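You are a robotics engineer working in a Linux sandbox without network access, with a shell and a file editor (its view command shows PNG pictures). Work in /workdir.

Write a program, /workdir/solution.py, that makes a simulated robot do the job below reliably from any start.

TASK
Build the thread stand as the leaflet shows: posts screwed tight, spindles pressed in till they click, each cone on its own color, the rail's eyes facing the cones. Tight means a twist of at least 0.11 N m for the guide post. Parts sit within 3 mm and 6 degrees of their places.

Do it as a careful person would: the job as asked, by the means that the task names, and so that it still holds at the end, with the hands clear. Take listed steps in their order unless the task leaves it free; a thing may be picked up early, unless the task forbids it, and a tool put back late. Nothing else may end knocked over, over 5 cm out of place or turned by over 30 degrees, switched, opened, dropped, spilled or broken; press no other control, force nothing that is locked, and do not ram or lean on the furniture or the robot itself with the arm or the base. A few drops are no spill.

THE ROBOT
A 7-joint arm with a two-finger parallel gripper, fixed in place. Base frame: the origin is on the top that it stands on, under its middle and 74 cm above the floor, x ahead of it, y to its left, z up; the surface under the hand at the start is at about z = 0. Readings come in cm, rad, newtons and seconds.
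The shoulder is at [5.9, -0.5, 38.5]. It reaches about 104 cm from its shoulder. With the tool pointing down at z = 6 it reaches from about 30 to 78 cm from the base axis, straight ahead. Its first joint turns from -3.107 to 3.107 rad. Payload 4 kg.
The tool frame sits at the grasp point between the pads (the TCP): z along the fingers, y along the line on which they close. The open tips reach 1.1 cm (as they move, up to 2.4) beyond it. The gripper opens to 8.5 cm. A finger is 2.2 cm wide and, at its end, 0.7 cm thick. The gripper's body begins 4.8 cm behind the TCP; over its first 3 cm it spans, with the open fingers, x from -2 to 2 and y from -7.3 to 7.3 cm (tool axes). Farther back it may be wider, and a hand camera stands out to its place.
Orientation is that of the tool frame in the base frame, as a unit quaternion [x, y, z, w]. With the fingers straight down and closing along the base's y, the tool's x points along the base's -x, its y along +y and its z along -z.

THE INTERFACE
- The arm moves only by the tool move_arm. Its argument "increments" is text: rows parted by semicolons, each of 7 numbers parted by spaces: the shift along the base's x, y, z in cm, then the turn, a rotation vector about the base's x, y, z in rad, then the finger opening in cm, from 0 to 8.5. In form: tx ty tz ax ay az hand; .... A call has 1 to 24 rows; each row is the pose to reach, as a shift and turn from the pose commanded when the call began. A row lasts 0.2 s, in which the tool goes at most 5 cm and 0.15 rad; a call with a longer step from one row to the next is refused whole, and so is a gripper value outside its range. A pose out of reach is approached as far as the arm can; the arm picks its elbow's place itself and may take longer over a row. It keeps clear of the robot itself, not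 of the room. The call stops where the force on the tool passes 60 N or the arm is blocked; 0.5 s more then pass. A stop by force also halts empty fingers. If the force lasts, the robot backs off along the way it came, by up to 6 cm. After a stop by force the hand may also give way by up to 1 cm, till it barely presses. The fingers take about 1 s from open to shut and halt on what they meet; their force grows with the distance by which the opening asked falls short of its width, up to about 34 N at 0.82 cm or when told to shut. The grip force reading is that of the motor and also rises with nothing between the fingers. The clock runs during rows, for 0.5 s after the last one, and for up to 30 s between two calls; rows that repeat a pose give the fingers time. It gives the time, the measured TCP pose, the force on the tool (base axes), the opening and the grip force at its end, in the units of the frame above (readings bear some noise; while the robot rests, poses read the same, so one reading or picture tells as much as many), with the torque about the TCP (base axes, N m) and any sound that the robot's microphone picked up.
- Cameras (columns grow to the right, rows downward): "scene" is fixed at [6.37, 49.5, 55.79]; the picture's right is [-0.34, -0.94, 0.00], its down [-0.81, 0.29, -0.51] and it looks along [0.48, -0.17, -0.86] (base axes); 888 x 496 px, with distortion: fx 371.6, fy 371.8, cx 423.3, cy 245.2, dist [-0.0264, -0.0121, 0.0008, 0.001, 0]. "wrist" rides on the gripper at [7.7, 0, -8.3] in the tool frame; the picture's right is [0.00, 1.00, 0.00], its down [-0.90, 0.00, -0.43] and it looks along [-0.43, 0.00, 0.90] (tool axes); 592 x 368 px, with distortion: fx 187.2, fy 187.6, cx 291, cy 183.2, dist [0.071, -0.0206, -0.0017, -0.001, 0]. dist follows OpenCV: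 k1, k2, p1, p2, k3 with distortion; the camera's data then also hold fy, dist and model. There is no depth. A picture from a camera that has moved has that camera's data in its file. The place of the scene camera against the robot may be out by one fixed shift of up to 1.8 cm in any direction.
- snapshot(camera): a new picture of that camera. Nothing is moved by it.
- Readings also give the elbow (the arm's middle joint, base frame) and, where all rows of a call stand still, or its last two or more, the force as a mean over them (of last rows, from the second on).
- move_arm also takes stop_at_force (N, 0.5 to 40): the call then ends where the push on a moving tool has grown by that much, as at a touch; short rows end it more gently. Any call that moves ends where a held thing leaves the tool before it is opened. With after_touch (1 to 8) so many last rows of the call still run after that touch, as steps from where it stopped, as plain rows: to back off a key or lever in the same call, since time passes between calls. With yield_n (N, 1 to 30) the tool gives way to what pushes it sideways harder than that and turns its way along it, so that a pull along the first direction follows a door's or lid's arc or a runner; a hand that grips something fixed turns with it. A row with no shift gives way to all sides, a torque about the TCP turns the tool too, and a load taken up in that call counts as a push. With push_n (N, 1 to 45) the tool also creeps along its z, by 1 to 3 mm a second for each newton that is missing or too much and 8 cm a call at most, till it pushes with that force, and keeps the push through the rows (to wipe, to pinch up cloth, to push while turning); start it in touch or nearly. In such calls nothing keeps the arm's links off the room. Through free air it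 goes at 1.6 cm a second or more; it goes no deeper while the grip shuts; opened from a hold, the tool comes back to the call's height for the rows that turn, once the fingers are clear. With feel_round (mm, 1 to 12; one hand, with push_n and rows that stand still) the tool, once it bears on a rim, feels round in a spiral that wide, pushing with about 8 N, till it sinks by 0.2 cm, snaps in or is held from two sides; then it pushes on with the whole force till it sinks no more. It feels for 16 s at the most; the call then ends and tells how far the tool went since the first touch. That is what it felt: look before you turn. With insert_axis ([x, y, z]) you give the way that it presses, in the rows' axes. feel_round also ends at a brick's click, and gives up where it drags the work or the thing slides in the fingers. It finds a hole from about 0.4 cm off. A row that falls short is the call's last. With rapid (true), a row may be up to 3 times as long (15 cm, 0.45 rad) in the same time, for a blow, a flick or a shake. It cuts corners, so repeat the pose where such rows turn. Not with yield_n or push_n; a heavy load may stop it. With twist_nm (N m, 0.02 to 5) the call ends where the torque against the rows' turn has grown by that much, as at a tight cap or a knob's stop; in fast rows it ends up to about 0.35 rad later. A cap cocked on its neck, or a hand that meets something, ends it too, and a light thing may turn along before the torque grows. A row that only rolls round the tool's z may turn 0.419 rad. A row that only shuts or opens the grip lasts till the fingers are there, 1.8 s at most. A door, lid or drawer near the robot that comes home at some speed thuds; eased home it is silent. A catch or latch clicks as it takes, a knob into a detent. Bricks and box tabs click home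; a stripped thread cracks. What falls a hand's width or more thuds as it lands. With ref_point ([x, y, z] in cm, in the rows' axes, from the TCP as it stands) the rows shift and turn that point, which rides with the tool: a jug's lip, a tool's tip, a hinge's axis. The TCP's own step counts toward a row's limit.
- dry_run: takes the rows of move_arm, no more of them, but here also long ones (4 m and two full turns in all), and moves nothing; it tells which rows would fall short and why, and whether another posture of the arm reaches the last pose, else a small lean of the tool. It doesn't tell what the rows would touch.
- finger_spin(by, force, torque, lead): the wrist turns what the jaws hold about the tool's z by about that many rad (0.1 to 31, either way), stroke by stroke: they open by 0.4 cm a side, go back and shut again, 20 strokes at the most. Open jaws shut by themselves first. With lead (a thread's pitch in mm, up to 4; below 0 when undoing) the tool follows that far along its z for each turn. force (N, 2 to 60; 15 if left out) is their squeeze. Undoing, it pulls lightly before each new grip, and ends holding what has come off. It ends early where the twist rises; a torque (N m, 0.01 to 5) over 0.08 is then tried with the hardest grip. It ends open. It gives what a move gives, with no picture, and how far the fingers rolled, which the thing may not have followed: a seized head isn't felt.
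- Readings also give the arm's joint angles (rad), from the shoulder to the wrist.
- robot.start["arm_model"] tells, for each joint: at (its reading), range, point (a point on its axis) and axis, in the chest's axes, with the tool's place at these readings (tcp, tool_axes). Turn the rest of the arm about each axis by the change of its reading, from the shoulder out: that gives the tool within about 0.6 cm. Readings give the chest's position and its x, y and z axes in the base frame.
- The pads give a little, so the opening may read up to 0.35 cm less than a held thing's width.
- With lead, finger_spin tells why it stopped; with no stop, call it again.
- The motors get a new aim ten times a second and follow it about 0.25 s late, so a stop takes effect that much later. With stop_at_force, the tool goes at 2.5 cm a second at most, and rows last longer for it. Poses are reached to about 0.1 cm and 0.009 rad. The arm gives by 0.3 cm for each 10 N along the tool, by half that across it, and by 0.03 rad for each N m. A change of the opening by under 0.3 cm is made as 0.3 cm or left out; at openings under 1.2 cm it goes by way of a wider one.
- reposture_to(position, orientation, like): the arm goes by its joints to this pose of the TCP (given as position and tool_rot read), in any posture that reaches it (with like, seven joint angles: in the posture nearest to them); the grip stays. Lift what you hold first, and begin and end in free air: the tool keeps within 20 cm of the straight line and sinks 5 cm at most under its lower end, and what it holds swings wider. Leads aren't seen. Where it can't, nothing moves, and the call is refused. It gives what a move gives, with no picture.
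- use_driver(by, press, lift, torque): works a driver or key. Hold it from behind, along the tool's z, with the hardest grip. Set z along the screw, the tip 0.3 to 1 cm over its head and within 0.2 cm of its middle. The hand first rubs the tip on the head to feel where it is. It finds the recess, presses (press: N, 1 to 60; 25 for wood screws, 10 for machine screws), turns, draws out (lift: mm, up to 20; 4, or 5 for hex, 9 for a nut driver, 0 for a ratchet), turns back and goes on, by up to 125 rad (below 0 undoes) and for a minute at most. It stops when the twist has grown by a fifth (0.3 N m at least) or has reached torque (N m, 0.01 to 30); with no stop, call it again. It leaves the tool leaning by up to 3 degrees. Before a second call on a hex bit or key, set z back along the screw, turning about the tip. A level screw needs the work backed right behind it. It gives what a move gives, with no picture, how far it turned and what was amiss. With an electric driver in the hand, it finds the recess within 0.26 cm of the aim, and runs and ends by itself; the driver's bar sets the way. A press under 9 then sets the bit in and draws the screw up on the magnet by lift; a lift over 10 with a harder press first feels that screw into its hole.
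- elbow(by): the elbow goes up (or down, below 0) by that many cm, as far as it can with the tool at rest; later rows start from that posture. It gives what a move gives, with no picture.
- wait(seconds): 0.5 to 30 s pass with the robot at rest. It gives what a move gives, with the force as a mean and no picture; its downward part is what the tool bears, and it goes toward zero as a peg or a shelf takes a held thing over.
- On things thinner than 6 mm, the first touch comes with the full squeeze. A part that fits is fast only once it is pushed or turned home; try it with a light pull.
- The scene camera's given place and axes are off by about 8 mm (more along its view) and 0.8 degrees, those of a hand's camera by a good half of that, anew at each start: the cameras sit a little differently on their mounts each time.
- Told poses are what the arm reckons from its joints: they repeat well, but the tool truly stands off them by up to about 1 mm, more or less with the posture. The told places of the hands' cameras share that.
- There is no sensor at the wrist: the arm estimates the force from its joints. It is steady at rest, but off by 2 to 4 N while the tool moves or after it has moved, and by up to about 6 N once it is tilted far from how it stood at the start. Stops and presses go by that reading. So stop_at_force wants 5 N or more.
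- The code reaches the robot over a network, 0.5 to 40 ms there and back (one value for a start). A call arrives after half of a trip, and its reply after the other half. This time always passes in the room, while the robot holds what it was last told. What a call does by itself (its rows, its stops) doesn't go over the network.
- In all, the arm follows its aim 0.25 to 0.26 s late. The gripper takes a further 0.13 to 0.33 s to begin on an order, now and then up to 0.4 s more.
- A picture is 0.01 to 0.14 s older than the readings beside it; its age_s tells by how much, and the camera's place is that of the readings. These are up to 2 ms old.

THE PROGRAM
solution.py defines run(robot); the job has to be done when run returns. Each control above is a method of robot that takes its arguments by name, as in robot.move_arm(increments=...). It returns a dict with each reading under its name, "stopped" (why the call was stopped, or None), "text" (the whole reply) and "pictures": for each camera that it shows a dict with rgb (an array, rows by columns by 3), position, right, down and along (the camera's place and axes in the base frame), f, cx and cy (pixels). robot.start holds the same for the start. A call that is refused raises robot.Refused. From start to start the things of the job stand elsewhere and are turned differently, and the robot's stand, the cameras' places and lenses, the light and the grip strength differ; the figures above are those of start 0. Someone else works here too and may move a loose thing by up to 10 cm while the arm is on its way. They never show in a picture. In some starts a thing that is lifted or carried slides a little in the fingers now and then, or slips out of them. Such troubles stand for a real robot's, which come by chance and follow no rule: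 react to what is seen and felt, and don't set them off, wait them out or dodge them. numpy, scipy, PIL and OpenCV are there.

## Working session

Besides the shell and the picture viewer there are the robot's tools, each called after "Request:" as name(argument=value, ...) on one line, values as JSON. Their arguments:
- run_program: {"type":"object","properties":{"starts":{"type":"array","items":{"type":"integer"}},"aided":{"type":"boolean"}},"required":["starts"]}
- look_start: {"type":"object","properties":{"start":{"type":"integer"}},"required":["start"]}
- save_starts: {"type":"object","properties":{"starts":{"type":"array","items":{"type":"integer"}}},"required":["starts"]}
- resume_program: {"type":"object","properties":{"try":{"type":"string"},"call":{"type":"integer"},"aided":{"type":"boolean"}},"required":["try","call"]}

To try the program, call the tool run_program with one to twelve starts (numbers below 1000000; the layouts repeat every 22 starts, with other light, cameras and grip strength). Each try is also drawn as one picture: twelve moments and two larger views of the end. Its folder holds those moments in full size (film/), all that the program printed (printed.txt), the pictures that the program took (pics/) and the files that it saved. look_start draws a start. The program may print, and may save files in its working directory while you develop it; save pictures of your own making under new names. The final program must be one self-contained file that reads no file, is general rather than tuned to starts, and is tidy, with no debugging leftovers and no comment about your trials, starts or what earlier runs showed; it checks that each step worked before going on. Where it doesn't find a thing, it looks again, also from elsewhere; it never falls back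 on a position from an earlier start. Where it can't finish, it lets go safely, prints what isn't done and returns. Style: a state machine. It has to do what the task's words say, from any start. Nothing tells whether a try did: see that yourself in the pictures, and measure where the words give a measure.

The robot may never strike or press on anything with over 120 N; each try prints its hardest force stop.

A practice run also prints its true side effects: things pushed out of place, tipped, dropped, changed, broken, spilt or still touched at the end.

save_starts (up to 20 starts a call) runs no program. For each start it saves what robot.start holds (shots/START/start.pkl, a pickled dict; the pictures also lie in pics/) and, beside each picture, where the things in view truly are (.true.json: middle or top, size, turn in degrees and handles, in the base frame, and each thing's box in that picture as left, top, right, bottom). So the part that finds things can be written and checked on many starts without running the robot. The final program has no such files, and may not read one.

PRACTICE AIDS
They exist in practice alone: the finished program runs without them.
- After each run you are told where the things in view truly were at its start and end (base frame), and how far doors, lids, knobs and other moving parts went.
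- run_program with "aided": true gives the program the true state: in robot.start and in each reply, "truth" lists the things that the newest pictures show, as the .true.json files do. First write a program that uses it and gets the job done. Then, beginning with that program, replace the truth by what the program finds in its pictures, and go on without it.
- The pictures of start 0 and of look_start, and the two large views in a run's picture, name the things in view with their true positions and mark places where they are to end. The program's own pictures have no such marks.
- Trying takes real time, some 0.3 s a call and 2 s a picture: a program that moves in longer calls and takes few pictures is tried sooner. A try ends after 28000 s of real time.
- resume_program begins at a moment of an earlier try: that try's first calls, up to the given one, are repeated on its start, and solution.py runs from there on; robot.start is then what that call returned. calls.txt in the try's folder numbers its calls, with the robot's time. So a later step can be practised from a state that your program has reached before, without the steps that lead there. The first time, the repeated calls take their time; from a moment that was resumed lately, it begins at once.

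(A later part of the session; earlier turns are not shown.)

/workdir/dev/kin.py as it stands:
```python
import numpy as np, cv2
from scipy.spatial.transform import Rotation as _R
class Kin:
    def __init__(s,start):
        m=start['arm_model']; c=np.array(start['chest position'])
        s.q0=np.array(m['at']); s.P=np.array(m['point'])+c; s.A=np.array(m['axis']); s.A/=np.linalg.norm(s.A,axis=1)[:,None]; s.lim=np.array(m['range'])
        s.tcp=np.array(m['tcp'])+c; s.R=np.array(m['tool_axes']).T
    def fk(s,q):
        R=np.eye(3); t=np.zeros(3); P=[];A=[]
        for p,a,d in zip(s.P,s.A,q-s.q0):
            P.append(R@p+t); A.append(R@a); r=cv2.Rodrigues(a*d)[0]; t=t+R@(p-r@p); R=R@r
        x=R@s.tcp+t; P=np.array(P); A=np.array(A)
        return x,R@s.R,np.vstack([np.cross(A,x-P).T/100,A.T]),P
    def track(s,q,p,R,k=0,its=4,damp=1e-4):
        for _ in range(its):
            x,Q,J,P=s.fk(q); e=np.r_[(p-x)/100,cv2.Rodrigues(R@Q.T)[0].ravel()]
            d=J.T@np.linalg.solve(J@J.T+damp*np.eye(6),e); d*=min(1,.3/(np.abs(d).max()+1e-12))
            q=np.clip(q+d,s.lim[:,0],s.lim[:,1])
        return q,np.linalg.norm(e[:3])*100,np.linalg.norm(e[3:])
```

```bash
cd /workdir && cat src/40_scene*; cat /tmp/h2.py; cat dev/cases.py; cat dev/replay.py; cat dev/patch.py
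```

```text
# ---------------------------------------------------------------- what is known of the table

FOUND, CERTAIN = 0.42, 0.6  # figures of measure() from which a part counts as seen, and as plainly seen
UNKNOWN_TOP = 21.0  # until the table is surveyed, the hand stays over this height


class Part:
    def __init__(self, name, shape):
        self.name, self.shape = name, shape
        self.pose = None  # None while its place is unknown
        self.home = False  # whether it was felt or heard to go all the way into its seat
        self.done = False  # and then seen to stay there
        self.setbacks = 0

    def distance(self, points):
        return self.shape.distance(self.pose.local(points))

    @property
    def middle(self):
        return self.pose(UP * self.shape.length / 2)

    @property
    def upright(self):
        return bool(self.pose.axis[2] > np.cos(12 * DEG))


def along(origin, axis):
    """A pose with this z axis whose x is level."""
    x = unit(np.cross(UP, axis)) if abs(axis[2]) < 0.999 else unit(np.cross([0, 1, 0], axis))
    return Pose(origin, np.column_stack([x, np.cross(axis, x), axis]))


class Scene:
    def __init__(self):
        self.mount = np.zeros(6)
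        self.mat_colour = None
        self.base = self.mat = self.bank = None
        self.holders, self.surveyed = [], False
        self.refuted = []  # places where a part was taken to be and was not
        self.posts = [Part("guide post", POST) for _ in STUDS]
        self.spindles = [Part("spindle", SPINDLE) for _ in RINGS]
        self.cones = {colour: Part(colour + " cone", cone_shape(colour)) for colour in RINGS}
        self.cushion, self.rail = Part("pincushion", CUSHION), Part("rail", RAIL)
        self.parts = [*self.cones.values(), self.rail, *self.posts, *self.spindles, self.cushion]

    def others(self, *but):
        return [part for part in self.parts if part.pose and part not in but]

    def board(self):
        return Block.between(self.base, [*(BOARD_MIDDLE - BOARD_HALF), -BASE_TOP], [*(BOARD_MIDDLE + BOARD_HALF), 0])

    def slabs(self):
        """The flat things that parts may rest on, with the heights of their tops."""
        mat = Block.between(self.mat, [*-MAT_HALF, -5], [*MAT_HALF, 0])
        return [(mat, MAT_TOP), *((holder, HOLDER_TOP) for holder in self.holders), (self.board(), BASE_TOP)]

    def ground(self, points):
        """The height of what lies under points."""
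        low = np.asarray(points) * [1, 1, 0] + 0.5 * UP
        return np.max([np.where(slab.distance(low) < 0, top, 0.0) for slab, top in self.slabs()], 0)

    def clearance(self, points, radii, but=(), floors=1.0):
        """The least gap between balls and all that is known; gaps to the flat things count floors times."""
        if not self.surveyed:
            return (points[..., 2] - radii - UNKNOWN_TOP).min(-1)
        flat = [Block(Pose([0, 0, 0]), [UP], [0]), *(slab for slab, _ in self.slabs()),
                Block.between(self.base, [*np.subtract(BRASS_RING, 2.4), -1], [*np.add(BRASS_RING, 2.4), BRASS_HEIGHT]),
                *(Block.between(self.base, [x - 0.3, y - 0.3, -1], [x + 0.3, y + 0.3, STUD_HEIGHT]) for x, y in STUDS)]
        gaps = [(solid.distance(points) - radii).min(-1) * floors for solid in flat]
        gaps += [(solid.distance(points) - radii).min(-1) for solid in [self.bank, *self.others(*but)]]
        return np.min(gaps, 0)

    def learn_colour(self, views):
        """Takes the mat's colour from just round the base."""
        rim = self.base(grid(np.arange(-14, 21), [-7, -6, 11, 12], [MAT_TOP - BASE_TOP]))
        seen = [view.sample(view.colour, rim) for view in views]
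        self.mat_colour = np.median(np.vstack([values[ok] for values, ok in seen]), 0)

    def classify(self, view):
        """Sorts a picture's pixels by material, allowing for its exposure."""
        frame, half = (self.mat, MAT_HALF) if self.mat else (self.base.shifted((MAT_TOP - BASE_TOP) * UP), [30, 16])
        values, ok = view.sample(view.colour, frame(grid(*(np.arange(-h, h) for h in half), [0])))
        ok &= (np.abs(values - self.mat_colour) < [0.08, 0.08, 0.6]).all(-1)
        view.classify([*self.mat_colour[:2], np.median(values[ok, 2]) if ok.sum() > 40 else self.mat_colour[2]])

    def covers(self, part, views, others=None):
        """For each view, where other things hide a part, and where the ring that it belongs in camouflages it."""
        patches = []
        if part is self.cushion:
            patches = [self.base(np.vstack([circle(*BRASS_RING, z, BRASS_RADIUS, 20)[0] for z in (0, BRASS_HEIGHT)]))]
        for colour in set(part.shape.colours) & set(RINGS):
            inner, outer = (self.base(circle(*RINGS[colour], 0, radius, 20)[0]) for radius in RING_RADII)
            patches = np.stack([inner, outer, np.roll(inner, 1, 0), np.roll(outer, 1, 0)], 1)
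        return [view.cover(self.others(part) if others is None else others, patches) for view in views]

    def add_holder(self, parts):
        """A holder lies under parts that stand in a row."""
        feet = np.array([part.pose.p for part in parts if part.pose and part.upright and part.pose.p[2] < 2])
        if len(feet) > 1:
            first, last = max(((a, b) for a in feet for b in feet), key=lambda ab: np.linalg.norm(ab[0] - ab[1]))
            self.holders.append(Block.between(level(at_height(first, 0), bearing(last - first)),
                                              [-2.2, -1.9, 0], [np.linalg.norm(last - first) + 2.2, 1.9, HOLDER_TOP]))

    def sunk_to(self, pose):
        """The height under which a part at this pose is out of sight."""
        return self.ground(pose.p) + 0.05 if pose.axis[2] > 0.9 else -np.inf

    def lying(self, shape, centres, ways):
        """Origins and axes of a part that lies over these points, headed these ways, on the highest things under it."""
        offsets = np.linspace(-0.46, 0.46, 12) * shape.length
        radii = {RAIL: RAIL.half[1], CUSHION: CUSHION.r.max()}.get(shape, shape.radius(offsets + shape.length / 2))
        heights = self.ground(centres[:, None] + offsets[:, None] * ways[:, None]) + radii
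        i, j = grid(range(6), range(6, 12)).T
        slopes = (heights[:, j] - heights[:, i]) / (offsets[j] - offsets[i])
        middles = heights[:, i] - slopes * offsets[i]
        best = np.arange(len(centres)), middles.argmax(1)
        axes = unit(ways + np.outer(slopes[best], UP))
        return centres * [1, 1, 0] + np.outer(middles[best], UP) - shape.length / 2 * axes, axes

    def resting_poses(self, shape, centres, lying):
        """Origins and axes of a part that stands or lies with its middle over these points."""
        if not lying:
            return centres + self.ground(centres)[:, None] * UP, np.tile(UP, (len(centres), 1))
        ways = np.array([heading(a) for a in np.arange(0, 360, 7.5 if shape.length > 10 else 15) * DEG])
        return self.lying(shape, np.repeat(centres, len(ways), 0), np.tile(ways, (len(centres), 1)))

    def search(self, part, views, near=None, radius=np.inf):
        """Looks for a part anywhere on the table, or near a point; sets its pose and tells whether it is found."""
        shape, part.pose = part.shape, None
        covers = self.covers(part, views)
        cells = self.mat(grid(np.arange(-55, 55, 0.5), np.arange(-21, 32, 0.5), [0])) * [1, 1, 0]
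        if near is not None:
            cells = cells[np.linalg.norm((cells - near)[:, :2], axis=-1) < radius]
        cells = cells[self.bank.distance(cells + 2 * UP) > -2]
        shares, guesses = [view.share(shape.colours) for view in views], []
        for lying in ([True] if shape is RAIL else [False, True]):
            rise = shape.radius(np.array(shape.length / 2)) if lying else shape.length / 2
            middles = cells + (self.ground(cells) + rise)[:, None] * UP
            seen = [view.sample(share, middles, cover) for view, share, cover in zip(views, shares, covers)]
            votes = sum(values * ok for values, ok in seen) / (sum(ok for _, ok in seen) + 0.3)
            centres = cells[np.argsort(-votes)[:min((votes > 0.3).sum(), 400 if lying else 3000)]]
            if len(centres):
                origins, axes = self.resting_poses(shape, centres, lying)
                alike, sight = likeness(shape, origins, axes, views, covers)
                alike, middles = alike * (sight > 0.4), origins + axes * shape.length / 2
                for _ in range(4):
                    i = np.argmax(alike)
                    guesses.append((alike[i], along(origins[i], axes[i])))
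                    alike[(np.linalg.norm(middles - middles[i], axis=-1) < 3) & (axes @ axes[i] > 0.5)] = -1
        results = []
        for _, part.pose in [guess for guess in guesses if guess[0] > max(g[0] for g in guesses) - 0.25]:
            quality = self.measure(part, views, rough=True)
            doubts = sum(np.linalg.norm(place - part.middle) < 2 for place in self.refuted)
            results.append((quality - 0.1 * doubts * (quality < CERTAIN), part.pose))
        quality, part.pose = max(results, key=lambda result: result[0], default=(0, None))
        if quality < FOUND:
            part.pose = None
        return part.pose is not None

    def at_rest(self, part, pose):
        """The pose of plain rest that a pose is close to, or None."""
        shape, ground = part.shape, float(self.ground(pose.p))
        if pose.axis[2] > np.cos(7 * DEG):
            sunk = {(POST, HOLDER_TOP): 1.4, (POST, BASE_TOP): 0 if part.home else -THREAD,
                    (SPINDLE, HOLDER_TOP): 1.3, (SPINDLE, BASE_TOP): 1.25}.get((shape, ground), 0)
            rest = Pose(at_height(pose(UP * shape.length / 2), ground - sunk))
            return rest if abs(rest.p[2] - pose.p[2]) < (1.2 if shape is POST else 0.8) else None
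        origin, axis = self.lying(shape, pose(UP * shape.length / 2)[None], unit(pose.axis * [1, 1, 0])[None])
        rest = Pose(origin[0], swing(pose.axis, axis[0]) @ pose.R)
        return rest if angle_between(rest.axis, pose.axis) < 6 * DEG and abs(rest.p[2] - pose.p[2]) < 0.7 else None

    def measure(self, part, views, rough=False):
        """Refines a part's pose, and gives a figure from 0 to 1 for how well the pictures bear it out."""
        shape, upright, results = part.shape, part.upright, []
        covers, floor = self.covers(part, views), self.sunk_to(part.pose)

        def freedom(shift, height, lean, turn):
            frame = level(pose(UP * shape.length / 2), bearing(pose.axis))
            return Freedom(frame, [shift, shift, height, lean, lean, 0 if upright else turn])

        for askew in ((0, 1) if rough else (0,)):
            pose = part.pose
            if rough:
                loose = freedom(0.8, 0.6 * askew, 0.1 * askew, 0.15)
                pose = improve_likeness(shape, pose, loose, views, covers, floor)
                loose = freedom(0.5, 0.5 * askew, 0.05 * askew, 0.1)
                pose = fit_edges(shape, pose, loose, views, covers, (9, 6, 4), floor)[0]
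                pose = self.find_ferrule(pose, views) if shape is POST and not upright else pose
            rest = self.at_rest(part, pose)
            pose, wobble = rest or pose, 0.01 if shape in (POST, SPINDLE) or not upright else 0.002
            tight = freedom(0.5, 0.05, wobble, 0.08) if rest else freedom(0.5, 0.3, 0.03, 0.08)
            pose, met = fit_edges(shape, pose, tight, views, covers, floor=floor)
            alike, sight = likeness(shape, pose.p[None], pose.axis[None], views, covers, floor)
            quality = (2 * alike[0] + met) / 3 * min(sight[0] / 0.3, 1) if alike[0] > 0.2 and met > 0.35 else 0.0
            results.append((quality - 0.05 * (rest is None), pose))
        quality, pose = max(results, key=lambda result: result[0])
        part.pose = self.find_eyes(pose, views) if shape is RAIL and (rough or part.home) else pose
        return quality

    def measure_held(self, part, tool, view):
        """Refines the pose of a part in the fingers: it may have slid or swung along the pads, and a cone may rock."""
        shape, covers, floor, results = part.shape, self.covers(part, [view], []), self.sunk_to(part.pose), []
        rock, sway = 0.05 if part in self.cones.values() else 0.004, 0 if shape is CUSHION else 0.15
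        wide = Freedom(tool @ Pose(1.5 * UP), [0.8, 0.1, 1.0, rock, sway, 0])
        narrow = Freedom(wide.frame, [0.12, 0.08, 0.15, rock / 2, sway / 6, 0.004])
        afar = [fit_edges(shape, pose, wide, [view], covers, (16, 10, 6), floor)[0]
                for pose in (part.pose, improve_likeness(shape, part.pose, wide, [view], covers, floor))]
        for start in [part.pose, *afar]:
            pose, met = fit_edges(shape, start, narrow, [view], covers, floor=floor)
            alike = likeness(shape, pose.p[None], pose.axis[None], [view], covers, floor)[0][0]
            results.append(((alike + met) / 2 - 0.08 * (start is not part.pose), pose))
        quality, part.pose = max(results, key=lambda result: result[0])
        return quality

    def is_missing(self, part, view):
        """Whether a picture has a good sight of a part's place and does not show it there."""
        alike, sight = likeness(part.shape, part.pose.p[None], part.pose.axis[None], [view],
                                self.covers(part, [view]), self.sunk_to(part.pose))
        return sight[0] > 0.5 and alike[0] < 0.12 and np.linalg.norm(part.middle - view.pose.p) < 50

    def move_base(self, pose):
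        pose = level(pose.p, pose.yaw)
        for part in self.others():
            if part.done:
                part.pose = pose @ self.base.inverse() @ part.pose
        self.base = pose

    def track_base(self, views):
        """Measures the base anew, and shifts what is fixed on it; tells whether it is seen."""
        known = self.base
        for moved in (False, True):
            if moved:
                guess = search_base(views, known.p, 16)[0]
                self.move_base(Pose(at_height(guess.p, known.p[2]), guess.R))
            covers = [view.cover(self.others()) for view in views]
            if sum(view.find_edges(BOARD, self.base, cover, 2)[3] for view, cover in zip(views, covers)) < 50:
                break
            base, met = fit_edges(BOARD, self.base, Freedom(self.base, [0.5, 0.5, 0, 0, 0, 0.03]), views, covers,
                                  (12, 8, 5, 3, 2) if moved else (5, 3, 2))
            if met > 0.55:
                self.move_base(base)
                return True
        self.move_base(known)
        return False

    @staticmethod
    def find_eyes(pose, views):
        """The rail's pose with its x on the side where thin rings stand out from what lies within and round them."""
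        rings = np.array([np.vstack([circle(2.6, h, 0, r, 12)[0] for h in RAIL.eyes]) for r in (0.15, 0.6, 1.05)])

        def contrast(trial, view, shift):
            (within, wire, without), seen = view.sample(view.colour, trial(rings[..., [0, 2, 1]] + shift * UP))
            return (np.sqrt(((wire - within) * (wire - without) @ [1, 1, 0.25]).clip(0)) * seen.all(0)).sum()

        def evidence(trial):
            return sum(max(contrast(trial, view, shift) for shift in (-0.3, 0, 0.3)) for view in views)

        return max((pose, pose @ level([0, 0, 0], np.pi)), key=evidence)

    @staticmethod
    def find_ferrule(pose, views):
        """A lying post's pose with its origin at the end where the brass is as wide as the post."""
        off, side, h = grid([0.62, 1.35], [-1, 1], [0.3, 0.6, 0.9, 1.2]).T

        def brass(trial, view):
            across = unit(np.cross(trial.axis, view.pose.p - trial.p))
            blue, seen = view.sample(view.colour[..., 1], trial(np.outer(h, UP)) + np.outer(off * side, across))
            (on, beside), seen = blue.reshape(2, -1), seen.reshape(2, -1).all(0)
            return (beside - on)[seen].sum()

        return max((pose, along(pose(POST.length * UP), -pose.axis)),
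                   key=lambda trial: sum(brass(trial, view) for view in views))
exec(open('/workdir/dev/cases.py').read())
def errs(c,p):
    t=truth(c,p); tilt=angle_between(p.pose.axis,UP)/DEG
    if p.shape is RAIL: tilt=np.arccos(abs(p.pose.R[2,1]))/DEG
    return np.r_[c['views'] and tool.R.T@(centre(p)-t['centre']-bias(c)),tilt-t['tilt']]
if len(sys.argv)>1: exec(open(sys.argv[1]).read())
E={}
for run in ALL:
    for c in cases(run):
        if c['kind']=='measure_held' and not(run.endswith('t5') and 90<c['n']<200):
            S,p,(v,)=setup(c); tool=v.tool; e0=errs(c,p); q=S.measure_held(p,v.tool,v); e1=errs(c,p)
            E.setdefault(p.name.split()[-1],[]).append(np.r_[e0,e1])
            if np.abs(e0[:3]).max()>.22 or np.abs(e1[:3]).max()>.2 or max(abs(e0[3]),abs(e1[3]))>1.3: print(run[4:],c['n'],c['caller'][:5],p.name,'prior',e0.round(2),'fit',e1.round(2),f'{q:.2f}')
for k,e in E.items(): e=np.array(e); print(k,len(e),'median prior',np.median(np.abs(e[:,:4]),0),'fit',np.median(np.abs(e[:,4:]),0),'mean fit',e[:,4:].mean(0),'rms',np.sqrt((e[:,4:]**2).mean(0)))
exec(open('/workdir/dev/lib.py').read())
_NM = {'post': 'guide post', 'spindle': 'cone spindle', 'cone': 'quilting cone', 'pincushion': 'round pincushion', 'rail': 'thread guide rail'}
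RUNS={}
def cases(run):
    if run not in RUNS:
        R=RUNS[run]=Run(run); R.cases=pickle.load(open(R.d+'/cases.pkl','rb'))
        for c in R.cases: c['run']=run
    return RUNS[run].cases
def ortho(q):
    u,_,vt=np.linalg.svd(q[1]); return Pose(q[0],u@vt)
def setup(c):
    R=RUNS[c['run']]; st=c['state']; S=R.S=Scene(); S.mount,S.mat_colour=st['mount'],st['mc']; S.base,S.mat=ortho(st['base']),ortho(st['mat']); S.bank=Bank(S.mat,*st['bank'])
    S.holders=[Block(Pose(*p),n,o) for p,n,o in st['holders']]; S.surveyed=True
    for p,(q,p.home,p.done) in zip(S.parts,st['parts']): p.pose=q and ortho(q)
    return S,(S.parts[c['part']] if c['part'] is not None else None),[R.view(n) for n in c['views']]
def sane(c): return abs(np.linalg.det(c['state']['base'][1])-1)<1e-3
def centre(p): return p.middle+(p.pose.R[:,0]*1.05 if p.shape is RAIL else 0)
def truth(c,p):
    L=RUNS[c['run']].L; T=[t for n in c['views'] for t in L[n][2].get('truth',[]) if t['name']==_NM[p.name.split()[-1]]]
    return min(T,key=lambda t:np.linalg.norm(centre(p)-t['centre'])) if T else None
def bias(c):
    L=RUNS[c['run']].L; b=ortho(c['state']['base'])
    for n in range(c['n'],0,-1):
        for t in (L[n][2].get('truth',[]) if L[n][0]=='snapshot' else []):
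            if 'base' in t['name']: return b([*BOARD_MIDDLE,-.7])-t['centre']
def report(c,p):
    if p.pose is None: return 'none'
    t=truth(c,p); tilt=angle_between(p.pose.axis,UP)/DEG
    return f"{centre(p).round(2)} err {(centre(p)-t['centre']-bias(c)).round(2)} tilt {tilt:.1f}/{t['tilt']}" if t else f'{centre(p)} no truth'
def case(run,n,kind,k=0): return [c for c in cases(run) if c['n']==n and c['kind']==kind][k]
ALL=[f'018_start{s}' for s in (0,1,2,5,6,11,15,17)]
"""python3 dev/replay.py run...: replays a try with its own program and saves each vision call's inputs as cases.pkl"""
import sys,pickle,glob,json,cv2,numpy as np,os
class End(BaseException): pass
def replay(run):
    d=f'/workdir/runs/{run}'; src=open(d+'/solution.py').read().split('# ================= DEV ONLY')[0]; G={}; exec(compile(src,'sol','exec'),G); G['print']=lambda *a:None
    L=pickle.load(open(d+'/log.pkl','rb'))
    files=sorted(glob.glob(d+'/pics/*.png'),key=lambda f:int(f.split('/')[-1].split('_')[0]))[2:]
    files=dict(zip([i for i,l in enumerate(L) if l[0]=='snapshot'],files))
    class Rb:
        class Refused(Exception): pass
        start=L[0][2]; n=0
        def __getattr__(s,name):
            def call(**kw):
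                s.n+=1
                if s.n>=len(L) or L[s.n][0]!=name: print('diverged',s.n); raise End
                r=L[s.n][2]
                if isinstance(r,str): raise s.Refused(r)
                if name=='snapshot': r=dict(r,pictures={k:dict(v,rgb=cv2.imread(files[s.n])[:,:,::-1],n=s.n) for k,v in r['pictures'].items()})
                return r
            return call
    rb=Rb(); V=G['View']; i0=V.__init__
    def init(s,p,*a): i0(s,p,*a); s.n=p['n']
    V.__init__=init; S=G['Scene']; cases=[]; depth=[0]; pp=lambda p:p and (p.p.copy(),p.R.copy())
    def state(s): return dict(mount=s.mount,mc=s.mat_colour,base=pp(s.base),mat=pp(s.mat),bank=s.bank and (s.bank.stations,s.bank.clear),holders=[(pp(h.pose),h.normals,h.offsets) for h in s.holders],parts=[(pp(p.pose),p.home,p.done) for p in s.parts])
    def hook(name):
        f=getattr(S,name)
        def g(s,*a,**k):
            st=state(s) if not depth[0] else None; depth[0]+=1; r=f(s,*a,**k); depth[0]-=1
            if st:
                part=a[0] if name!='track_base' else None; vs=a[0] if name=='track_base' else a[2] if name=='measure_held' else a[1]; vs=vs if isinstance(vs,list) else [vs]
                cases.append(dict(kind=name,n=rb.n,state=st,part=part and s.parts.index(part),views=[v.n for v in vs],args=a[2:] if name in('measure','search') else (),kw=k,result=r,pose=pp(part.pose if part else s.base),caller=sys._getframe(1).f_code.co_name))
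            return r
        setattr(S,name,g)
    for n in('measure','measure_held','search','is_missing','track_base'): hook(n)
    try: G['run'](rb)
    except End: pass
    pickle.dump(cases,open(d+'/cases.pkl','wb')); print(run,len(cases),'cases',rb.n,'/',len(L)-1)
for r in sys.argv[1:]: replay(r)


# ================= DEV ONLY =================
import pickle as _pk, time as _tm
np.set_printoptions(suppress=True, precision=2, linewidth=200)
_LIMIT = 1300
_NM = {'post': 'guide post', 'spindle': 'cone spindle', 'cone': 'quilting cone', 'pincushion': 'round pincushion', 'rail': 'thread guide rail'}
class _Out(BaseException): pass
class _Rec:
    def __init__(s, r):
        s.r = r; s.Refused = r.Refused; s.start = r.start; s.log = [('start', {}, s.slim(r.start))]; s.truth = []; s.n = 0; s.job = None; s.t = 0; s.real = {}; s.text = []
    def slim(s, d):
        d = dict(d)
        if d.get('pictures'): d['pictures'] = {k: {**v, 'rgb': None} for k, v in d['pictures'].items()}
        return d
    def __getattr__(s, name):
        def call(**kw):
            s.n += 1; t0 = _tm.time()
            if s.t > _LIMIT: raise _Out
            try: r = getattr(s.r, name)(**kw)
            except s.Refused as e:
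                s.log.append((name, kw, str(e))); _say('   REFUSED', name, str(e)[:200]); raise
            s.real[name] = s.real.get(name, 0) + _tm.time() - t0
            s.log.append((name, kw, s.slim(r))); s.t = r.get('time_s') or s.t
            if name == 'snapshot': s.truth = r.get('truth') or []
            elif name == 'dry_run':
                if 'fall short' in r['text']: _say(f'   #{s.n} dry', r['text'][:160])
            elif r['stopped'] or r.get('heard') or len(kw) > 1 or abs(r['contact_force'][2]) > 7 or name != 'move_arm':
                o = {k[:6]: v for k, v in kw.items() if k not in ('increments', 'insert_axis')}
                _say(f'   #{s.n}', name[:6], o, r['position'], 'F', r['contact_force'], 'w', r['grip_width'], (r['stopped'] or '')[:60], r.get('heard') or '', r.get('fingers rolled') or '')
            return r
        return call
_LINES = []; _print = print
def _say(*a): _LINES.append(' '.join(map(str, a)))
def print(*a):
    import sys, traceback
    e = sys.exc_info()[1]
    if e is not None and not isinstance(e, (Setback, _REC[0].Refused)): _say(traceback.format_exc()); _print('BUG', traceback.format_exc()[-400:])
    _say('!!', *a); _print(f'[{_REC[0].t:.0f}]', *a)
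_REC = [None]
def _err(p):
    if p.pose is None: return 'none'
    c = p.middle + (p.pose.R[:, 0] * 1.05 if p.shape is RAIL else 0)
    T = [t for t in _REC[0].truth if t['name'] == _NM[p.name.split()[-1]]]
    tilt = np.arccos(np.clip(p.pose.axis[2], -1, 1)) / DEG
    if not T: return f'at {c} tilt {tilt:.1f}'
    t = min(T, key=lambda t: np.linalg.norm(c - t['centre']))
    return f"at {c} err {c - t['centre']} tilt {tilt:.1f}/{t.get('tilt')}" + (f" yaw {bearing(p.pose.axis) / DEG:.1f}/{t.get('yaw')}" if tilt > 45 else '')
def _wrap(cls, name, after):
    f = getattr(cls, name)
    def g(*a, **k):
        r = f(*a, **k); after(r, *a, **k); return r
    g.__name__ = name; setattr(cls, name, g)
def _patch():
    depth = [0]
    for n in [n for n in vars(Job) if not n.startswith('_') and n not in ('run', 'height', 'find_parts', 'withdraw', 'measure_in_hand', 'look_round', 'seen_seated', 'locate')]:
        def mk(f, n):
            def g(s, *a):
                _say(f'== {n} #{_REC[0].n} t={_REC[0].t:.0f} {s.part.name if s.part else ""} q={np.round(s.arm.joints, 1)[2:]}'); return f(s, *a)
            g.__name__ = n; return g
        setattr(Job, n, mk(getattr(Job, n), n))
    f0 = Scene.search
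    def srch(s, p, *a, **k):
        depth[0] += 1; r = f0(s, p, *a, **k); depth[0] -= 1; _say('   search', p.name, r, _err(p)); return r
    Scene.search = srch
    _wrap(Scene, 'measure', lambda r, s, p, v, rough=False: depth[0] or _say(f'   measure #{_REC[0].n} {p.name} q={r:.2f}', _err(p)))
    _wrap(Scene, 'measure_held', lambda r, s, p, t, v: _say(f'   held #{_REC[0].n} q={r:.2f} slid', t.local(p.middle) - _REC[0].job.arm.grip(UP * p.shape.length / 2), rotvec((t.inverse() @ p.pose).R @ _REC[0].job.arm.grip.R.T) / DEG, _err(p)))
    def tb(r, s, v):
        T = [t for t in _REC[0].truth if 'base' in t['name']]
        _say('   base', r, s.base.p, f'{s.base.yaw / DEG:.2f}', T and s.base([*BOARD_MIDDLE, -.7]) - T[0]['centre'])
    _wrap(Scene, 'track_base', tb)
    _wrap(Scene, 'is_missing', lambda r, s, p, v: r and _say('   missing', p.name, _err(p)))
    _wrap(Job, 'calibrate_closely', lambda r, s: tb(list(map(float, np.round(s.scene.mount, 4))), s.scene, 0))
    _wrap(Job, 'make_plan', lambda r, s: _say(f'   plan roll {s.arm.roll(s.plan.pick) / DEG:.0f} tilt {tilt_of(s.plan.pick) / DEG:.0f} hold {s.plan.grip.inverse().p}', s.plan.goal and f'-> seated {s.plan.seated} {s.plan.goal.p} roll {s.arm.roll(s.plan.goal @ s.plan.grip.inverse()) / DEG:.0f} tilt {tilt_of(s.plan.goal @ s.plan.grip.inverse()) / DEG:.0f}'))
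    _wrap(Job, 'sink', lambda r, s: _say(f'   sunk -> {r.__name__} h={s.height():.2f} off', s.scene.base.local(s.part.pose.p)[:2] - s.seat.place))
    _wrap(Job, 'seen_seated', lambda r, s: _say(f'   seated {r} off', (s.scene.base.local(s.part.middle)[:2] - s.seat.place).round(2)))
    _wrap(Job, 'accept', lambda r, s: _print(f'{s.part.name.split()[0][:5]}@{_REC[0].t:.0f}', end=' '))
def run(robot):
    if _REC[0] is None: _patch()
    rec = _REC[0] = _Rec(robot); job = rec.job = Job(rec); t0 = _tm.time(); del _LINES[:]
    try: job.run()
    except _Out: _print('OUT OF TIME')
    finally:
        if type(robot).__name__ != 'World':
            _pk.dump(rec.log, open('log.pkl', 'wb')); open('trace.txt', 'w').write('\n'.join(_LINES))
        _print(f'real {_tm.time() - t0:.0f}s cpu {_tm.process_time():.0f}s calls {rec.n} robot {rec.t:.0f}', {k: int(v) for k, v in rec.real.items()})
```

```bash
cd /workdir && (OMP_NUM_THREADS=1 python3 dev/replay.py 020_start65 020_start44 020_start45 > /tmp/rp1.txt 2>&1 &) ; (OMP_NUM_THREADS=1 python3 dev/replay.py 019_start7 019_start1 020_start59 > /tmp/rp2.txt 2>&1 &) ; cat dev/lib.py dev/calls.py; cat dev/mock.py
```

```text
import sys,time,glob,pickle,json; sys.path.insert(0,'/workdir/dev')
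for _f in sorted(glob.glob('/workdir/src/*.py')): exec(compile(open(_f).read(),_f,'exec'))
np.set_printoptions(suppress=True,precision=3,linewidth=200)
PAL=dict(mat=(120,130,150),wood=(230,190,130),carpet=(170,140,150),white=(255,255,255),pink=(255,0,200),yellow=(255,255,0),blue=(0,0,255),teal=(0,220,200),black=(0,0,0),brown=(110,50,0),red=(255,0,0))
def seg(v):
    im=sum(v.shares[k].astype(np.float32)[...,None]*PAL[k] for k in PAL)+np.maximum(1-sum(v.shares[k].astype(np.float32) for k in PAL),0)[...,None]*[0,255,0]
    im[v.hand>0]=im[v.hand>0]*.5+[0,60,0]; return im
def mont(f,ims,cols=3,sc=1):
    ims=[cv2.resize(np.clip(i,0,255).astype(np.uint8),None,fx=sc,fy=sc,interpolation=cv2.INTER_AREA if sc<1 else cv2.INTER_CUBIC) for i in ims]
    h=max(i.shape[0] for i in ims); w=max(i.shape[1] for i in ims); ims=[np.pad(i,((0,h-i.shape[0]),(0,w-i.shape[1]),(0,0))) for i in ims]
    while len(ims)%cols: ims.append(ims[0]*0)
    cv2.imwrite(f,np.vstack([np.hstack(ims[i:i+cols]) for i in range(0,len(ims),cols)])[:,:,::-1])
def mkview(vv,mount=np.zeros(6)):
    l=vv['last']; return View(vv['pic'],mount,Pose(l['position'],Rotation.from_quat(l['tool_rot']).as_matrix()),l['grip_width'])
def truth_of(d):
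    T={}
    for vv in d['views']+[d['start']]:
        for t in vv['truth']: T[t['name'],tuple(t['centre'])]=t
    return list(T.values())
def rgb(v): return v.light**(1/2.2)*255
def overlay(v,shape,pose,sc=4,pad=14,cover=None,floor=-9):
    pts=shape.edges(pose.local(v.pose.p))[0]; px,ok=v.project(pose(pts))
    if ok.sum()<3: return np.zeros((8,8,3))
    lo=np.maximum(px[ok].min(0)-pad,0).astype(int); hi=(px[ok].max(0)+pad).astype(int)
    im=cv2.resize(rgb(v)[lo[1]:hi[1],lo[0]:hi[0]],None,fx=sc,fy=sc,interpolation=cv2.INTER_CUBIC).clip(0,255).astype(np.uint8)
    for q in px[ok]: cv2.circle(im,tuple(((q-lo+.5)*sc).astype(int)),1,(0,255,0),-1)
    for q in v.find_edges(shape,pose,v.hand if cover is None else cover,2,floor)[1]: cv2.circle(im,tuple(((q-lo+.5)*sc).astype(int)),1,(255,0,0),-1)
    return im
def load_scene(s):
    from d0 import DS
    cal=pickle.load(open('/workdir/dev/cal.pkl','rb')); d=DS[s]
    S=Scene(); S.mount=cal[s][0]; S.base=level(cal[s][1],cal[s][2]); vs=[mkview(v,S.mount) for v in d['views']]
    S.learn_colour(vs[:3]); [S.classify(v) for v in vs]
    S.mat,a=search_mat(vs[:4],S.base(np.r_[BOARD_MIDDLE,0])); S.bank=search_bank(vs,S.mat)
    return S,vs,truth_of(d)
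def load_log(run):
    L=pickle.load(open(f'/workdir/runs/{run}/log.pkl','rb')); return L
def pose_of(r): return Pose(r['position'],Rotation.from_quat(r['tool_rot']).as_matrix())
def log_view(L,n,mount,cam='wrist'):
    p=dict(L[n][2]['pictures'][cam]); p['rgb']=cv2.imdecode(p['rgb'],1)
    k=n
    while not (isinstance(L[k][2],dict) and 'position' in L[k][2]): k-=1
    return View(p,mount,pose_of(L[k][2]),L[k][2]['grip_width']) if cam=='wrist' else View(p,np.zeros(6))
class Run:
    """pictures of a try, by call number"""
    def __init__(s,run):
        s.d=f'/workdir/runs/{run}'; s.calls={int(l.split()[0]):(float(l.split()[1]),l.split()[3]) for l in open(s.d+'/calls.txt') if l.split()[0].isdigit()}
        files=sorted(glob.glob(s.d+'/pics/*.png'),key=lambda f:int(f.split('/')[-1].split('_')[0]))[2:]
        s.files=dict(zip([n for n,c in s.calls.items() if c[1]=='snapshot'],files))
        s.start=int(run.split('start')[1]); s.L=None
        import os
        if os.path.exists(s.d+'/log.pkl'): s.L=pickle.load(open(s.d+'/log.pkl','rb')); st=s.L[0][2]
        else: st=pickle.load(open(f'/workdir/shots/{s.start}/start.pkl','rb'))
        w=st['pictures']['wrist']; u,_,vt=np.linalg.svd(np.column_stack([w['right'],w['down'],w['along']]))
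        s.cam=pose_of(st).inverse()@Pose(w['position'],u@vt); s.S=None
    def pic(s,n):
        p=json.load(open(s.files[n][:-4]+'.json')); p['rgb']=cv2.imread(s.files[n])[:,:,::-1]; return p
    def reply(s,n):
        while not (isinstance(s.L[n][2],dict) and 'position' in s.L[n][2]): n-=1
        return s.L[n][2]
    def view(s,n,opening=8.5):
        p=s.pic(n); u,_,vt=np.linalg.svd(np.column_stack([p['right'],p['down'],p['along']]))
        tool=Pose(p['position'],u@vt)@s.cam.inverse()
        if s.L: tool,opening=pose_of(s.reply(n)),s.reply(n)['grip_width']
        v=View(p,s.S.mount if s.S else np.zeros(6),tool,opening)
        if s.S and s.S.mat_colour is not None: s.S.classify(v)
        return v
    def near(s,t0,t1=None): return [n for n in s.files if t0<=s.calls[n][0]<=(t1 or t0+1)]
    def scene(s):
        import os
        S=s.S=Scene(); ns=[n for n in s.files if 'wrist' in s.files[n]][:10]; vs=[s.view(n) for n in ns]; f=s.d+'/scene.pkl'
        if os.path.exists(f):
            d=pickle.load(open(f,'rb')); S.mount,S.mat_colour=d['mount'],d['mc']; S.base,S.mat=Pose(*d['base']),Pose(*d['mat']); S.bank=Bank(S.mat,*d['bank'])
            for p,q in zip(S.parts,d['parts']): p.pose=Pose(*q)
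        else:
            S.base=search_base(vs[:1],vs[0].pose([0,0,40]),35)[0]; S.learn_colour(vs[:6]); [S.classify(v) for v in vs]
            S.mount,S.base,m=calibrate(vs,S.base); S.mat=search_mat(vs[:6],S.base([*BOARD_MIDDLE,0]))[0]; S.bank=search_bank(vs[:6],S.mat)
            for p in S.parts: S.search(p,vs[:6])
            pickle.dump(dict(mount=S.mount,mc=S.mat_colour,base=(S.base.p,S.base.R),mat=(S.mat.p,S.mat.R),bank=(S.bank.stations,S.bank.clear),parts=[(p.pose.p,p.pose.R) for p in S.parts]),open(f,'wb'))
        S.add_holder(S.posts); S.add_holder(S.spindles); S.surveyed=True
        return S
    def build(s,k):
        """puts the first k parts in their seats"""
        S=s.S
        for seat,p in list(zip(seats_of(S),[*S.posts,*S.spindles,*S.cones.values(),S.cushion,S.rail]))[:k]:
            z={POST:0,SPINDLE:-1.25}.get(p.shape,seat.home); pt=S.base([*seat.place,z])
            p.pose=rail_at(pt,S.base.yaw-np.pi/2) if p.shape is RAIL else Pose(pt); p.home=p.done=True
    def sheet(s,ns,f='/workdir/v/a.png',cols=3,sc=.72):
        ims=[]
        for n in ns:
            im=s.pic(n)['rgb'].copy(); cv2.putText(im,f'#{n} t={s.calls[n][0]:.0f}',(5,22),0,.7,(255,255,0),2); ims.append(im)
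        mont(f,ims,cols,sc)
"""python3 dev/calls.py RUN first last name..."""
import sys,pickle
L=pickle.load(open(f'/workdir/runs/{sys.argv[1]}/log.pkl','rb'))
last={}
for n in range(int(sys.argv[2]),int(sys.argv[3])+1):
    name,kw,r=L[n]
    if name=='dry_run' or isinstance(r,str): continue
    o={k[:6]:v for k,v in kw.items() if k!='increments'}
    if name!='snapshot': print(n,name,o,len(kw.get('increments','').split(';')),'t',r['time_s'],r['position'],'F',r['contact_force'],'w',r['grip_width'],(r['stopped'] or '')[:110],r.get('heard') or '')
    else: print(n,'snap')
    now={}
    for t in r.get('truth') or []:
        if any(k in t['name'] for k in sys.argv[4:]):
            key=(t['name'],tuple(t['centre']),t['yaw'],t['tilt']); now[key]=1
            if key not in last: print('        ',*key)
    last.update(now)
"""Kinematic mock: python3 dev/mock.py layout seed slip_prob [v]"""
import sys; sys.path.insert(0,'/workdir/dev')
exec(open("/workdir/dev/lib.py").read())
DS=[0,1,2,8,12,15,17,18,23,26,31,33]
import copy, traceback
from kin import Kin
CAM=Pose(CAMERA,np.column_stack([[0,1,0],unit(np.array([-.9,0,-.43])),unit(np.array([-.43,0,.9]))]))
W=None
import os; SLIDE=float(os.environ.get("SLIDE",0))
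class View:
    def __init__(s,picture,mount,tool=None,opening=None):
        s.pose=tool@CAM if tool else Pose([6.4,49.5,55.8],np.column_stack([[-.34,-.94,0],[-.81,.29,-.51],[.48,-.17,-.86]])); s.tool=tool
        s.state=[(p,p.pose) for p in W.S.parts]
    def sees(s,pt):
        q=s.pose.local(pt); return q[2]>1 and abs(q[0]/q[2])<1.45 and abs(q[1]/q[2])<.9
def noisy(pose,sd=.05): return pose.shifted(W.rng.normal(0,sd,3))
def truths(part,views):
    for v in views[::-1]:
        for p,pose in v.state:
            if p.name==part.name and v.sees(pose(UP*p.shape.length/2)): yield pose
def as_seen(part,pose,like=None):
    if part.shape is RAIL:
        if like is not None and like.axis@pose.axis<0: pose=turned_over(pose)
        return noisy(pose)
    ref=like or along(pose.p,pose.axis)
    return noisy(Pose(pose.p,swing(ref.axis,pose.axis)@ref.R))
mid=lambda part,pose:pose(UP*part.shape.length/2)
def m_search(s,part,views,near=None,radius=np.inf):
    part.pose=None
    for pose in truths(part,views):
        if all(np.linalg.norm(o.middle-mid(part,pose))>1.5 for o in s.others(part) if o.name==part.name) and (near is None or np.linalg.norm((mid(part,pose)-near)[:2])<radius):
            part.pose=as_seen(part,pose); return True
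    return False
def m_measure(s,part,views,rough=False):
    for pose in truths(part,views):
        if np.linalg.norm(mid(part,pose)-part.middle)<(2 if rough else 1) and abs(pose.axis@part.pose.axis)>.95:
            part.pose=as_seen(part,pose,part.pose); return .8
    return .1
def m_held(s,part,tool,view):
    if W.held: part.pose=as_seen(part,W.held.pose,part.pose); return .7
    return .1
def m_missing(s,part,view):
    return view.sees(part.middle) and np.linalg.norm(part.middle-view.pose.p)<50 and not any(np.linalg.norm(mid(part,p)-part.middle)<3 for p in truths(part,[view]))
def m_track(s,views):
    if any(v.sees(W.S.base.p) for v in views): s.move_base(W.S.base.shifted(W.rng.normal(0,.02,3)*[1,1,0])); return True
    return False
Scene.search,Scene.measure,Scene.measure_held,Scene.is_missing,Scene.track_base=m_search,m_measure,m_held,m_missing,m_track
Scene.classify=lambda s,v:None; Scene.learn_colour=lambda s,v:None
search_base=lambda v,m,r:(W.S.base,.9); search_mat=lambda v,m:(W.S.mat,.9); search_bank=lambda v,m:W.S.bank
calibrate=lambda v,b:(np.zeros(6),W.S.base,.1)
def square(p,tool,y):
    if p.shape is not RAIL: return y
    k=int(abs(p.pose.R[:,1]@tool.R[:,1])>.7); n=p.pose.R[:,k]*np.sign(p.pose.R[:,k]@tool.R[:,1]); R=swing(n,tool.R[:,1]); c=p.middle
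    p.pose=Pose(c+R@(p.pose.p-c),R@p.pose.R); return tool.local(c)[1]+np.array([-1,1])*RAIL.half[k]
class World:
    mock=1
    class Refused(Exception): pass
    def __init__(s,lay,seed,slip):
        s.rng=np.random.default_rng(seed*100+lay); s.slip=slip; s.t=0; s.held=None; s.width=8.5; s.heard=None; s.F=0; s.mingap=(9,''); s.events=[]
        S=s.S=pickle.load(open(f'/workdir/dev/world{lay}.pkl','rb'))
        s.S=Scene(); s.S.base=Pose(*S['base']); s.S.mat=Pose(*S['mat']); s.S.bank=Bank(s.S.mat,*S['bank']); s.S.surveyed=True
        for p,q in zip(s.S.parts,S['parts']): p.pose=Pose(*q)
        s.S.add_holder(s.S.posts); s.S.add_holder(s.S.spindles)
        s.start=dict(S['start']); s.tool=s.aim=pose_of(s.start); s.q=np.array(s.start['joint angles']); s.K=Kin(s.start); s.q=s.K.track(s.q,s.tool.p,s.tool.R)[0]; s.dry=0; s.minq6=9
        s.kin=Arm(s,s.S); s.seats=seats_of(s.S); s.fast=set()
    def reply(s,stopped=None,**k):
        r=dict(time_s=s.t,position=list(np.round(s.tool.p+s.rng.normal(0,.03,3),2)),tool_rot=list(Rotation.from_matrix(s.tool.R).as_quat()),contact_force=[0,0,round(s.F,1)],grip_width=round(s.width,2),stopped=stopped,heard=s.heard,text='',**k)
        r['joint angles']=list(s.q); s.heard=None; return r
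    def snapshot(s,camera):
        return dict(pictures={camera:dict(rgb=np.zeros((2,2,3),np.uint8))},truth=[dict(name=_NM[p.name.split()[-1]],centre=p.middle+(p.pose.R[:,0]*1.05 if p.shape is RAIL else 0),tilt=round(angle_between(p.pose.axis,UP)/DEG)) for p in s.S.parts])
    def parse(s,inc,limit):
        rows=np.array([r.split() for r in inc.split(';')],float); assert 1<=len(rows)<=24,len(rows)
        poses=[Pose(s.aim.p+r[:3],rot(r[3:6])@s.aim.R) for r in rows]
        for a,b in zip([s.aim]+poses,poses):
            if limit and (np.linalg.norm(a.p-b.p)>5 or np.linalg.norm(rotvec(a.R@b.R.T))>.15): s.events.append('REFUSED'); raise s.Refused('step too long')
        return poses,rows[:,6]
    def dry_run(s,increments):
        poses,_=s.parse(increments,False); q=s.q; bad=False; s.dry+=1; a=s.aim
        for p in poses:
            n=int(np.linalg.norm(rotvec(p.R@a.R.T))/.15)+1
            for t in np.arange(1,n+1)/n: q,e,f=s.K.track(q,a.p+t*(p.p-a.p),rot(t*rotvec(p.R@a.R.T))@a.R,its=5)
            a=p; bad|=e>.3 or f>.02
        return dict(text='rows fall short' if bad else 'ok')
    def floor_gap(s,part,pose):
        """height of a part over its support, and the seat it is in"""
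        S=s.S; loc=S.base.inverse()@pose; best=None
        for seat in s.seats:
            if seat.shape is RAIL and part.shape is RAIL:
                h=np.array(sorted(loc(RAIL.hole_centres),key=lambda h:h[0])); off=np.linalg.norm(h[:,:2]-STUDS,axis=1).max(); z=h[:,2].min()-.65
                if off<1.2 and z>14: return z-(seat.home if off<.12 or z<15.7 else seat.entry),seat
            elif part.name==seat.parts[0].name and pose.axis[2]>.99:
                off=np.linalg.norm(loc.p[:2]-seat.place); tol={POST:.15,SPINDLE:.08,CUSHION:.12}.get(part.shape,.4)
                if off<.9: return loc.p[2]-((seat.home-.15*(part in s.fast and part.shape is SPINDLE)) if off<tol or loc.p[2]<seat.entry-.3 else seat.entry),seat
        if pose.axis[2]>.98:
            g=float(S.ground(pose.p)); return pose.p[2]-g+(1.4 if g==HOLDER_TOP and part.shape in(POST,SPINDLE) else 0),None
        b=part.shape.balls(); c=pose(b[:,:3]); return (c[:,2]-b[:,3]-S.ground(c)).min(),None
    def drop(s,part,msg):
        for _ in range(300):
            c=part.middle+s.rng.normal(0,4,3); lying=s.rng.random()<(.95 if part.shape in(POST,SPINDLE,RAIL) else .6) or part.shape is RAIL
            if lying:
                o,a=s.S.lying(part.shape,c[None],heading(s.rng.uniform(0,7))[None]); pose=along(o[0],a[0])
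                if part.shape is RAIL and s.rng.random()<.5: pose=pose@level([0,0,0],np.pi)
            else: pose=Pose(at_height(c,s.S.ground(c)))
            b=part.shape.balls()
            if s.S.clearance(pose(b[:,:3])+.12*UP,b[:,3],[part],10)>0: break
        part.pose=pose; s.events.append(f'{msg} {part.name} {"lying" if lying else "up"} z{part.middle[2]:.1f}'); _say('   WORLD',s.events[-1],part.middle)
    def fingers(s,want):
        if s.held and want>s.width+.2:
            p,s.held=s.held,None; gap,seat=s.floor_gap(p,p.pose)
            if gap>1.2 or (not seat and p.upright and p.shape in(POST,SPINDLE) and s.S.ground(p.pose.p)!=HOLDER_TOP): s.drop(p,'DROPPED')
            else: p.pose=p.pose.shifted(-gap*UP)
        if want<s.width and not s.held:
            for p in s.S.parts:
                pts=s.tool(grid([-1,0,1],np.arange(-4.2,4.2,.05),[-1,0,1,1.8])); inside=p.distance(pts)<=.001
                if inside.any():
                    y=s.tool.local(pts[inside])[:,1]
                    if want<np.ptp(y) and np.abs(y).max()<s.width/2+.1:
                        y=square(p,s.tool,y); p.pose=p.pose.shifted(-s.tool.R[:,1]*(y.max()+y.min())/2); s.held=p; s.grip=s.tool.inverse()@p.pose; s.width=np.ptp(y); s.z0=s.tool.p[2]; s.will=s.rng.random()<s.slip; s.when=s.rng.uniform(2,40); s.went=0
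        if not s.held: s.width=want
    def move_arm(s,increments,stop_at_force=None,push_n=None,feel_round=None,insert_axis=None):
        poses,hands=s.parse(increments,True); s.t+=.5; s.fingers(hands[0]); F0=s.F
        if feel_round and s.held:
            s.t+=10; gap,seat=s.floor_gap(s.held,s.held.pose); off=(s.S.base([*seat.place,0])-s.held.pose.p)*[1,1,0] if seat else UP
            if np.linalg.norm(off)<.35:
                s.tool=s.aim=s.tool.shifted(off); s.tool=s.aim=s.tool.shifted(-s.floor_gap(s.held,s.tool@s.grip)[0]*UP); s.held.pose=s.tool@s.grip
                return s.reply('it sank and bears again')
            return s.reply()
        for goal in poses:
            a=s.aim; n=int(np.linalg.norm(goal.p-a.p)/(.1 if stop_at_force else 1))+1; s.t+=.2
            for t in np.arange(1,n+1)/n:
                last=s.tool; s.aim=s.tool=Pose(a.p+t*(goal.p-a.p),rot(t*rotvec(goal.R@a.R.T))@a.R); s.F=0
                if t==1:
                    s.q,e,f=s.K.track(s.q,s.tool.p,s.tool.R,its=6); s.minq6=min(s.minq6,s.q[5])
                    if e>.3 or f>.02: s.events.append(f'OUT OF REACH {_REC[0].n} {s.q.round(1)}')
                if s.held:
                    p=s.held; gap,seat=s.floor_gap(p,s.tool@s.grip)
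                    if p in s.fast: gap=(s.tool@s.grip).p[2]-p.pose.p[2]; s.tool=s.tool.shifted(-gap*UP); s.F=-18*gap
                    elif gap<0: s.tool=s.tool.shifted(-gap*UP); s.F=-18*gap
                    if seat and p.shape is SPINDLE and s.F>25 and p not in s.fast and (s.tool@s.grip).p[2]-s.S.base.p[2]<-1: s.fast.add(p); s.heard='snap'
                    p.pose=s.tool@s.grip; s.went+=np.linalg.norm(s.tool.p-last.p)
                    if s.will and s.went>s.when and gap>1.5 and s.rng.random()<SLIDE:
                        s.will=False; d=min(s.rng.uniform(.5,3.2),gap-.1,3.2 if p.shape in (POST,SPINDLE) or 'cone' in p.name else .8)
                        s.grip=s.tool.inverse()@p.pose.shifted(-d*UP); p.pose=s.tool@s.grip; s.events.append(f'slide {p.name} {d:.1f}')
                    if s.will and s.went>s.when and gap>1.5:
                        s.held=None; s.width=0; s.drop(p,'slip'); s.aim=s.tool; return s.reply('the held thing left the tool')
                    if s.F>60 or stop_at_force and s.F-F0>stop_at_force: s.aim=s.tool; s.F=0; return s.reply('the force on the tool changed')
                if t==1:
                    b=hand_balls(s.width); c=s.tool(b[:,:3]); r=b[:,3]
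                    for o in s.S.others(s.held):
                        g=(o.distance(c)-r).min()
                        if s.held and not(seat and (o.shape is SPINDLE or o.shape is POST and p.shape is RAIL)):
                            own=p.shape.balls(); g=min(g,(o.distance(p.pose(own[:,:3]))-own[:,3]).min())
                        if g<s.mingap[0] and s.width>.1: s.mingap=(round(float(g),2),o.name,_REC[0].n)
                    g=min((c[:,2]-r-s.S.ground(c)).min(),(s.S.bank.distance(c)-r).min())
                    if g<s.mingap[0]: s.mingap=(round(float(g),2),'ground',_REC[0].n)
        return s.reply()
    def finger_spin(s,by,lead,torque):
        p=s.held; s.t+=120; s.held=None; s.width+=.8
        if p and s.floor_gap(p,p.pose)[1] and p.pose.p[2]-s.S.base.p[2]<.6:
            d=s.S.base.p[2]-p.pose.p[2]; p.pose=p.pose.shifted(d*UP); s.tool=s.aim=s.tool.shifted(d*UP); s.fast.add(p)
            return s.reply('the twist at the wrist rose to the torque asked for',**{'fingers rolled':25 if d<-.2 else .5})
        if p: s.drop(p,'SPUN OFF')
        return s.reply('the grip shut on nothing',**{'fingers rolled':1})
    def elbow(s,by):
        for _ in range(60):
            if abs(s.q[2])<.25: break
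            n=np.linalg.svd(s.K.fk(s.q)[2])[2][-1]; q,e,f=s.K.track(s.q-.05*n*np.sign(n[2]*s.q[2]),s.tool.p,s.tool.R)
            if e>.1 or f>.01: break
            s.q=q
        s.t+=4; return s.reply()
_src=open('/workdir/dev/patch.py').read().replace('_LIMIT = 1300','_LIMIT = 4000'); exec(_src)
def one(lay,seed,slip,verbose=False):
    global W
    W=World(lay,seed,slip); _print(f'--- layout {lay} seed {seed}')
    try: run(W)
    except Exception: _print("".join(traceback.format_exc().splitlines(True)[-7:]))
    bad=[seat.name for seat in W.seats if not any(seat.holds(p,W.S.base) and (p in W.fast or p.shape not in(POST,SPINDLE)) for p in seat.parts)]
    _print('RESULT',lay,seed,'OK' if not bad else f'FAIL {len(bad)} {bad[0]}','gap',W.mingap,'dry',W.dry,f'q6 {W.minq6:.2f}',[e for i,e in enumerate(W.events) if e not in W.events[i-1:i]])
    open(f'/tmp/mock_{lay}_{seed}.txt','w').write('\n'.join(_LINES))
if __name__=='__main__':
    for lay in (sorted(DS) if sys.argv[1]=='all' else map(int,sys.argv[1].split(','))): one(lay,int(sys.argv[2]),float(sys.argv[3]))
```

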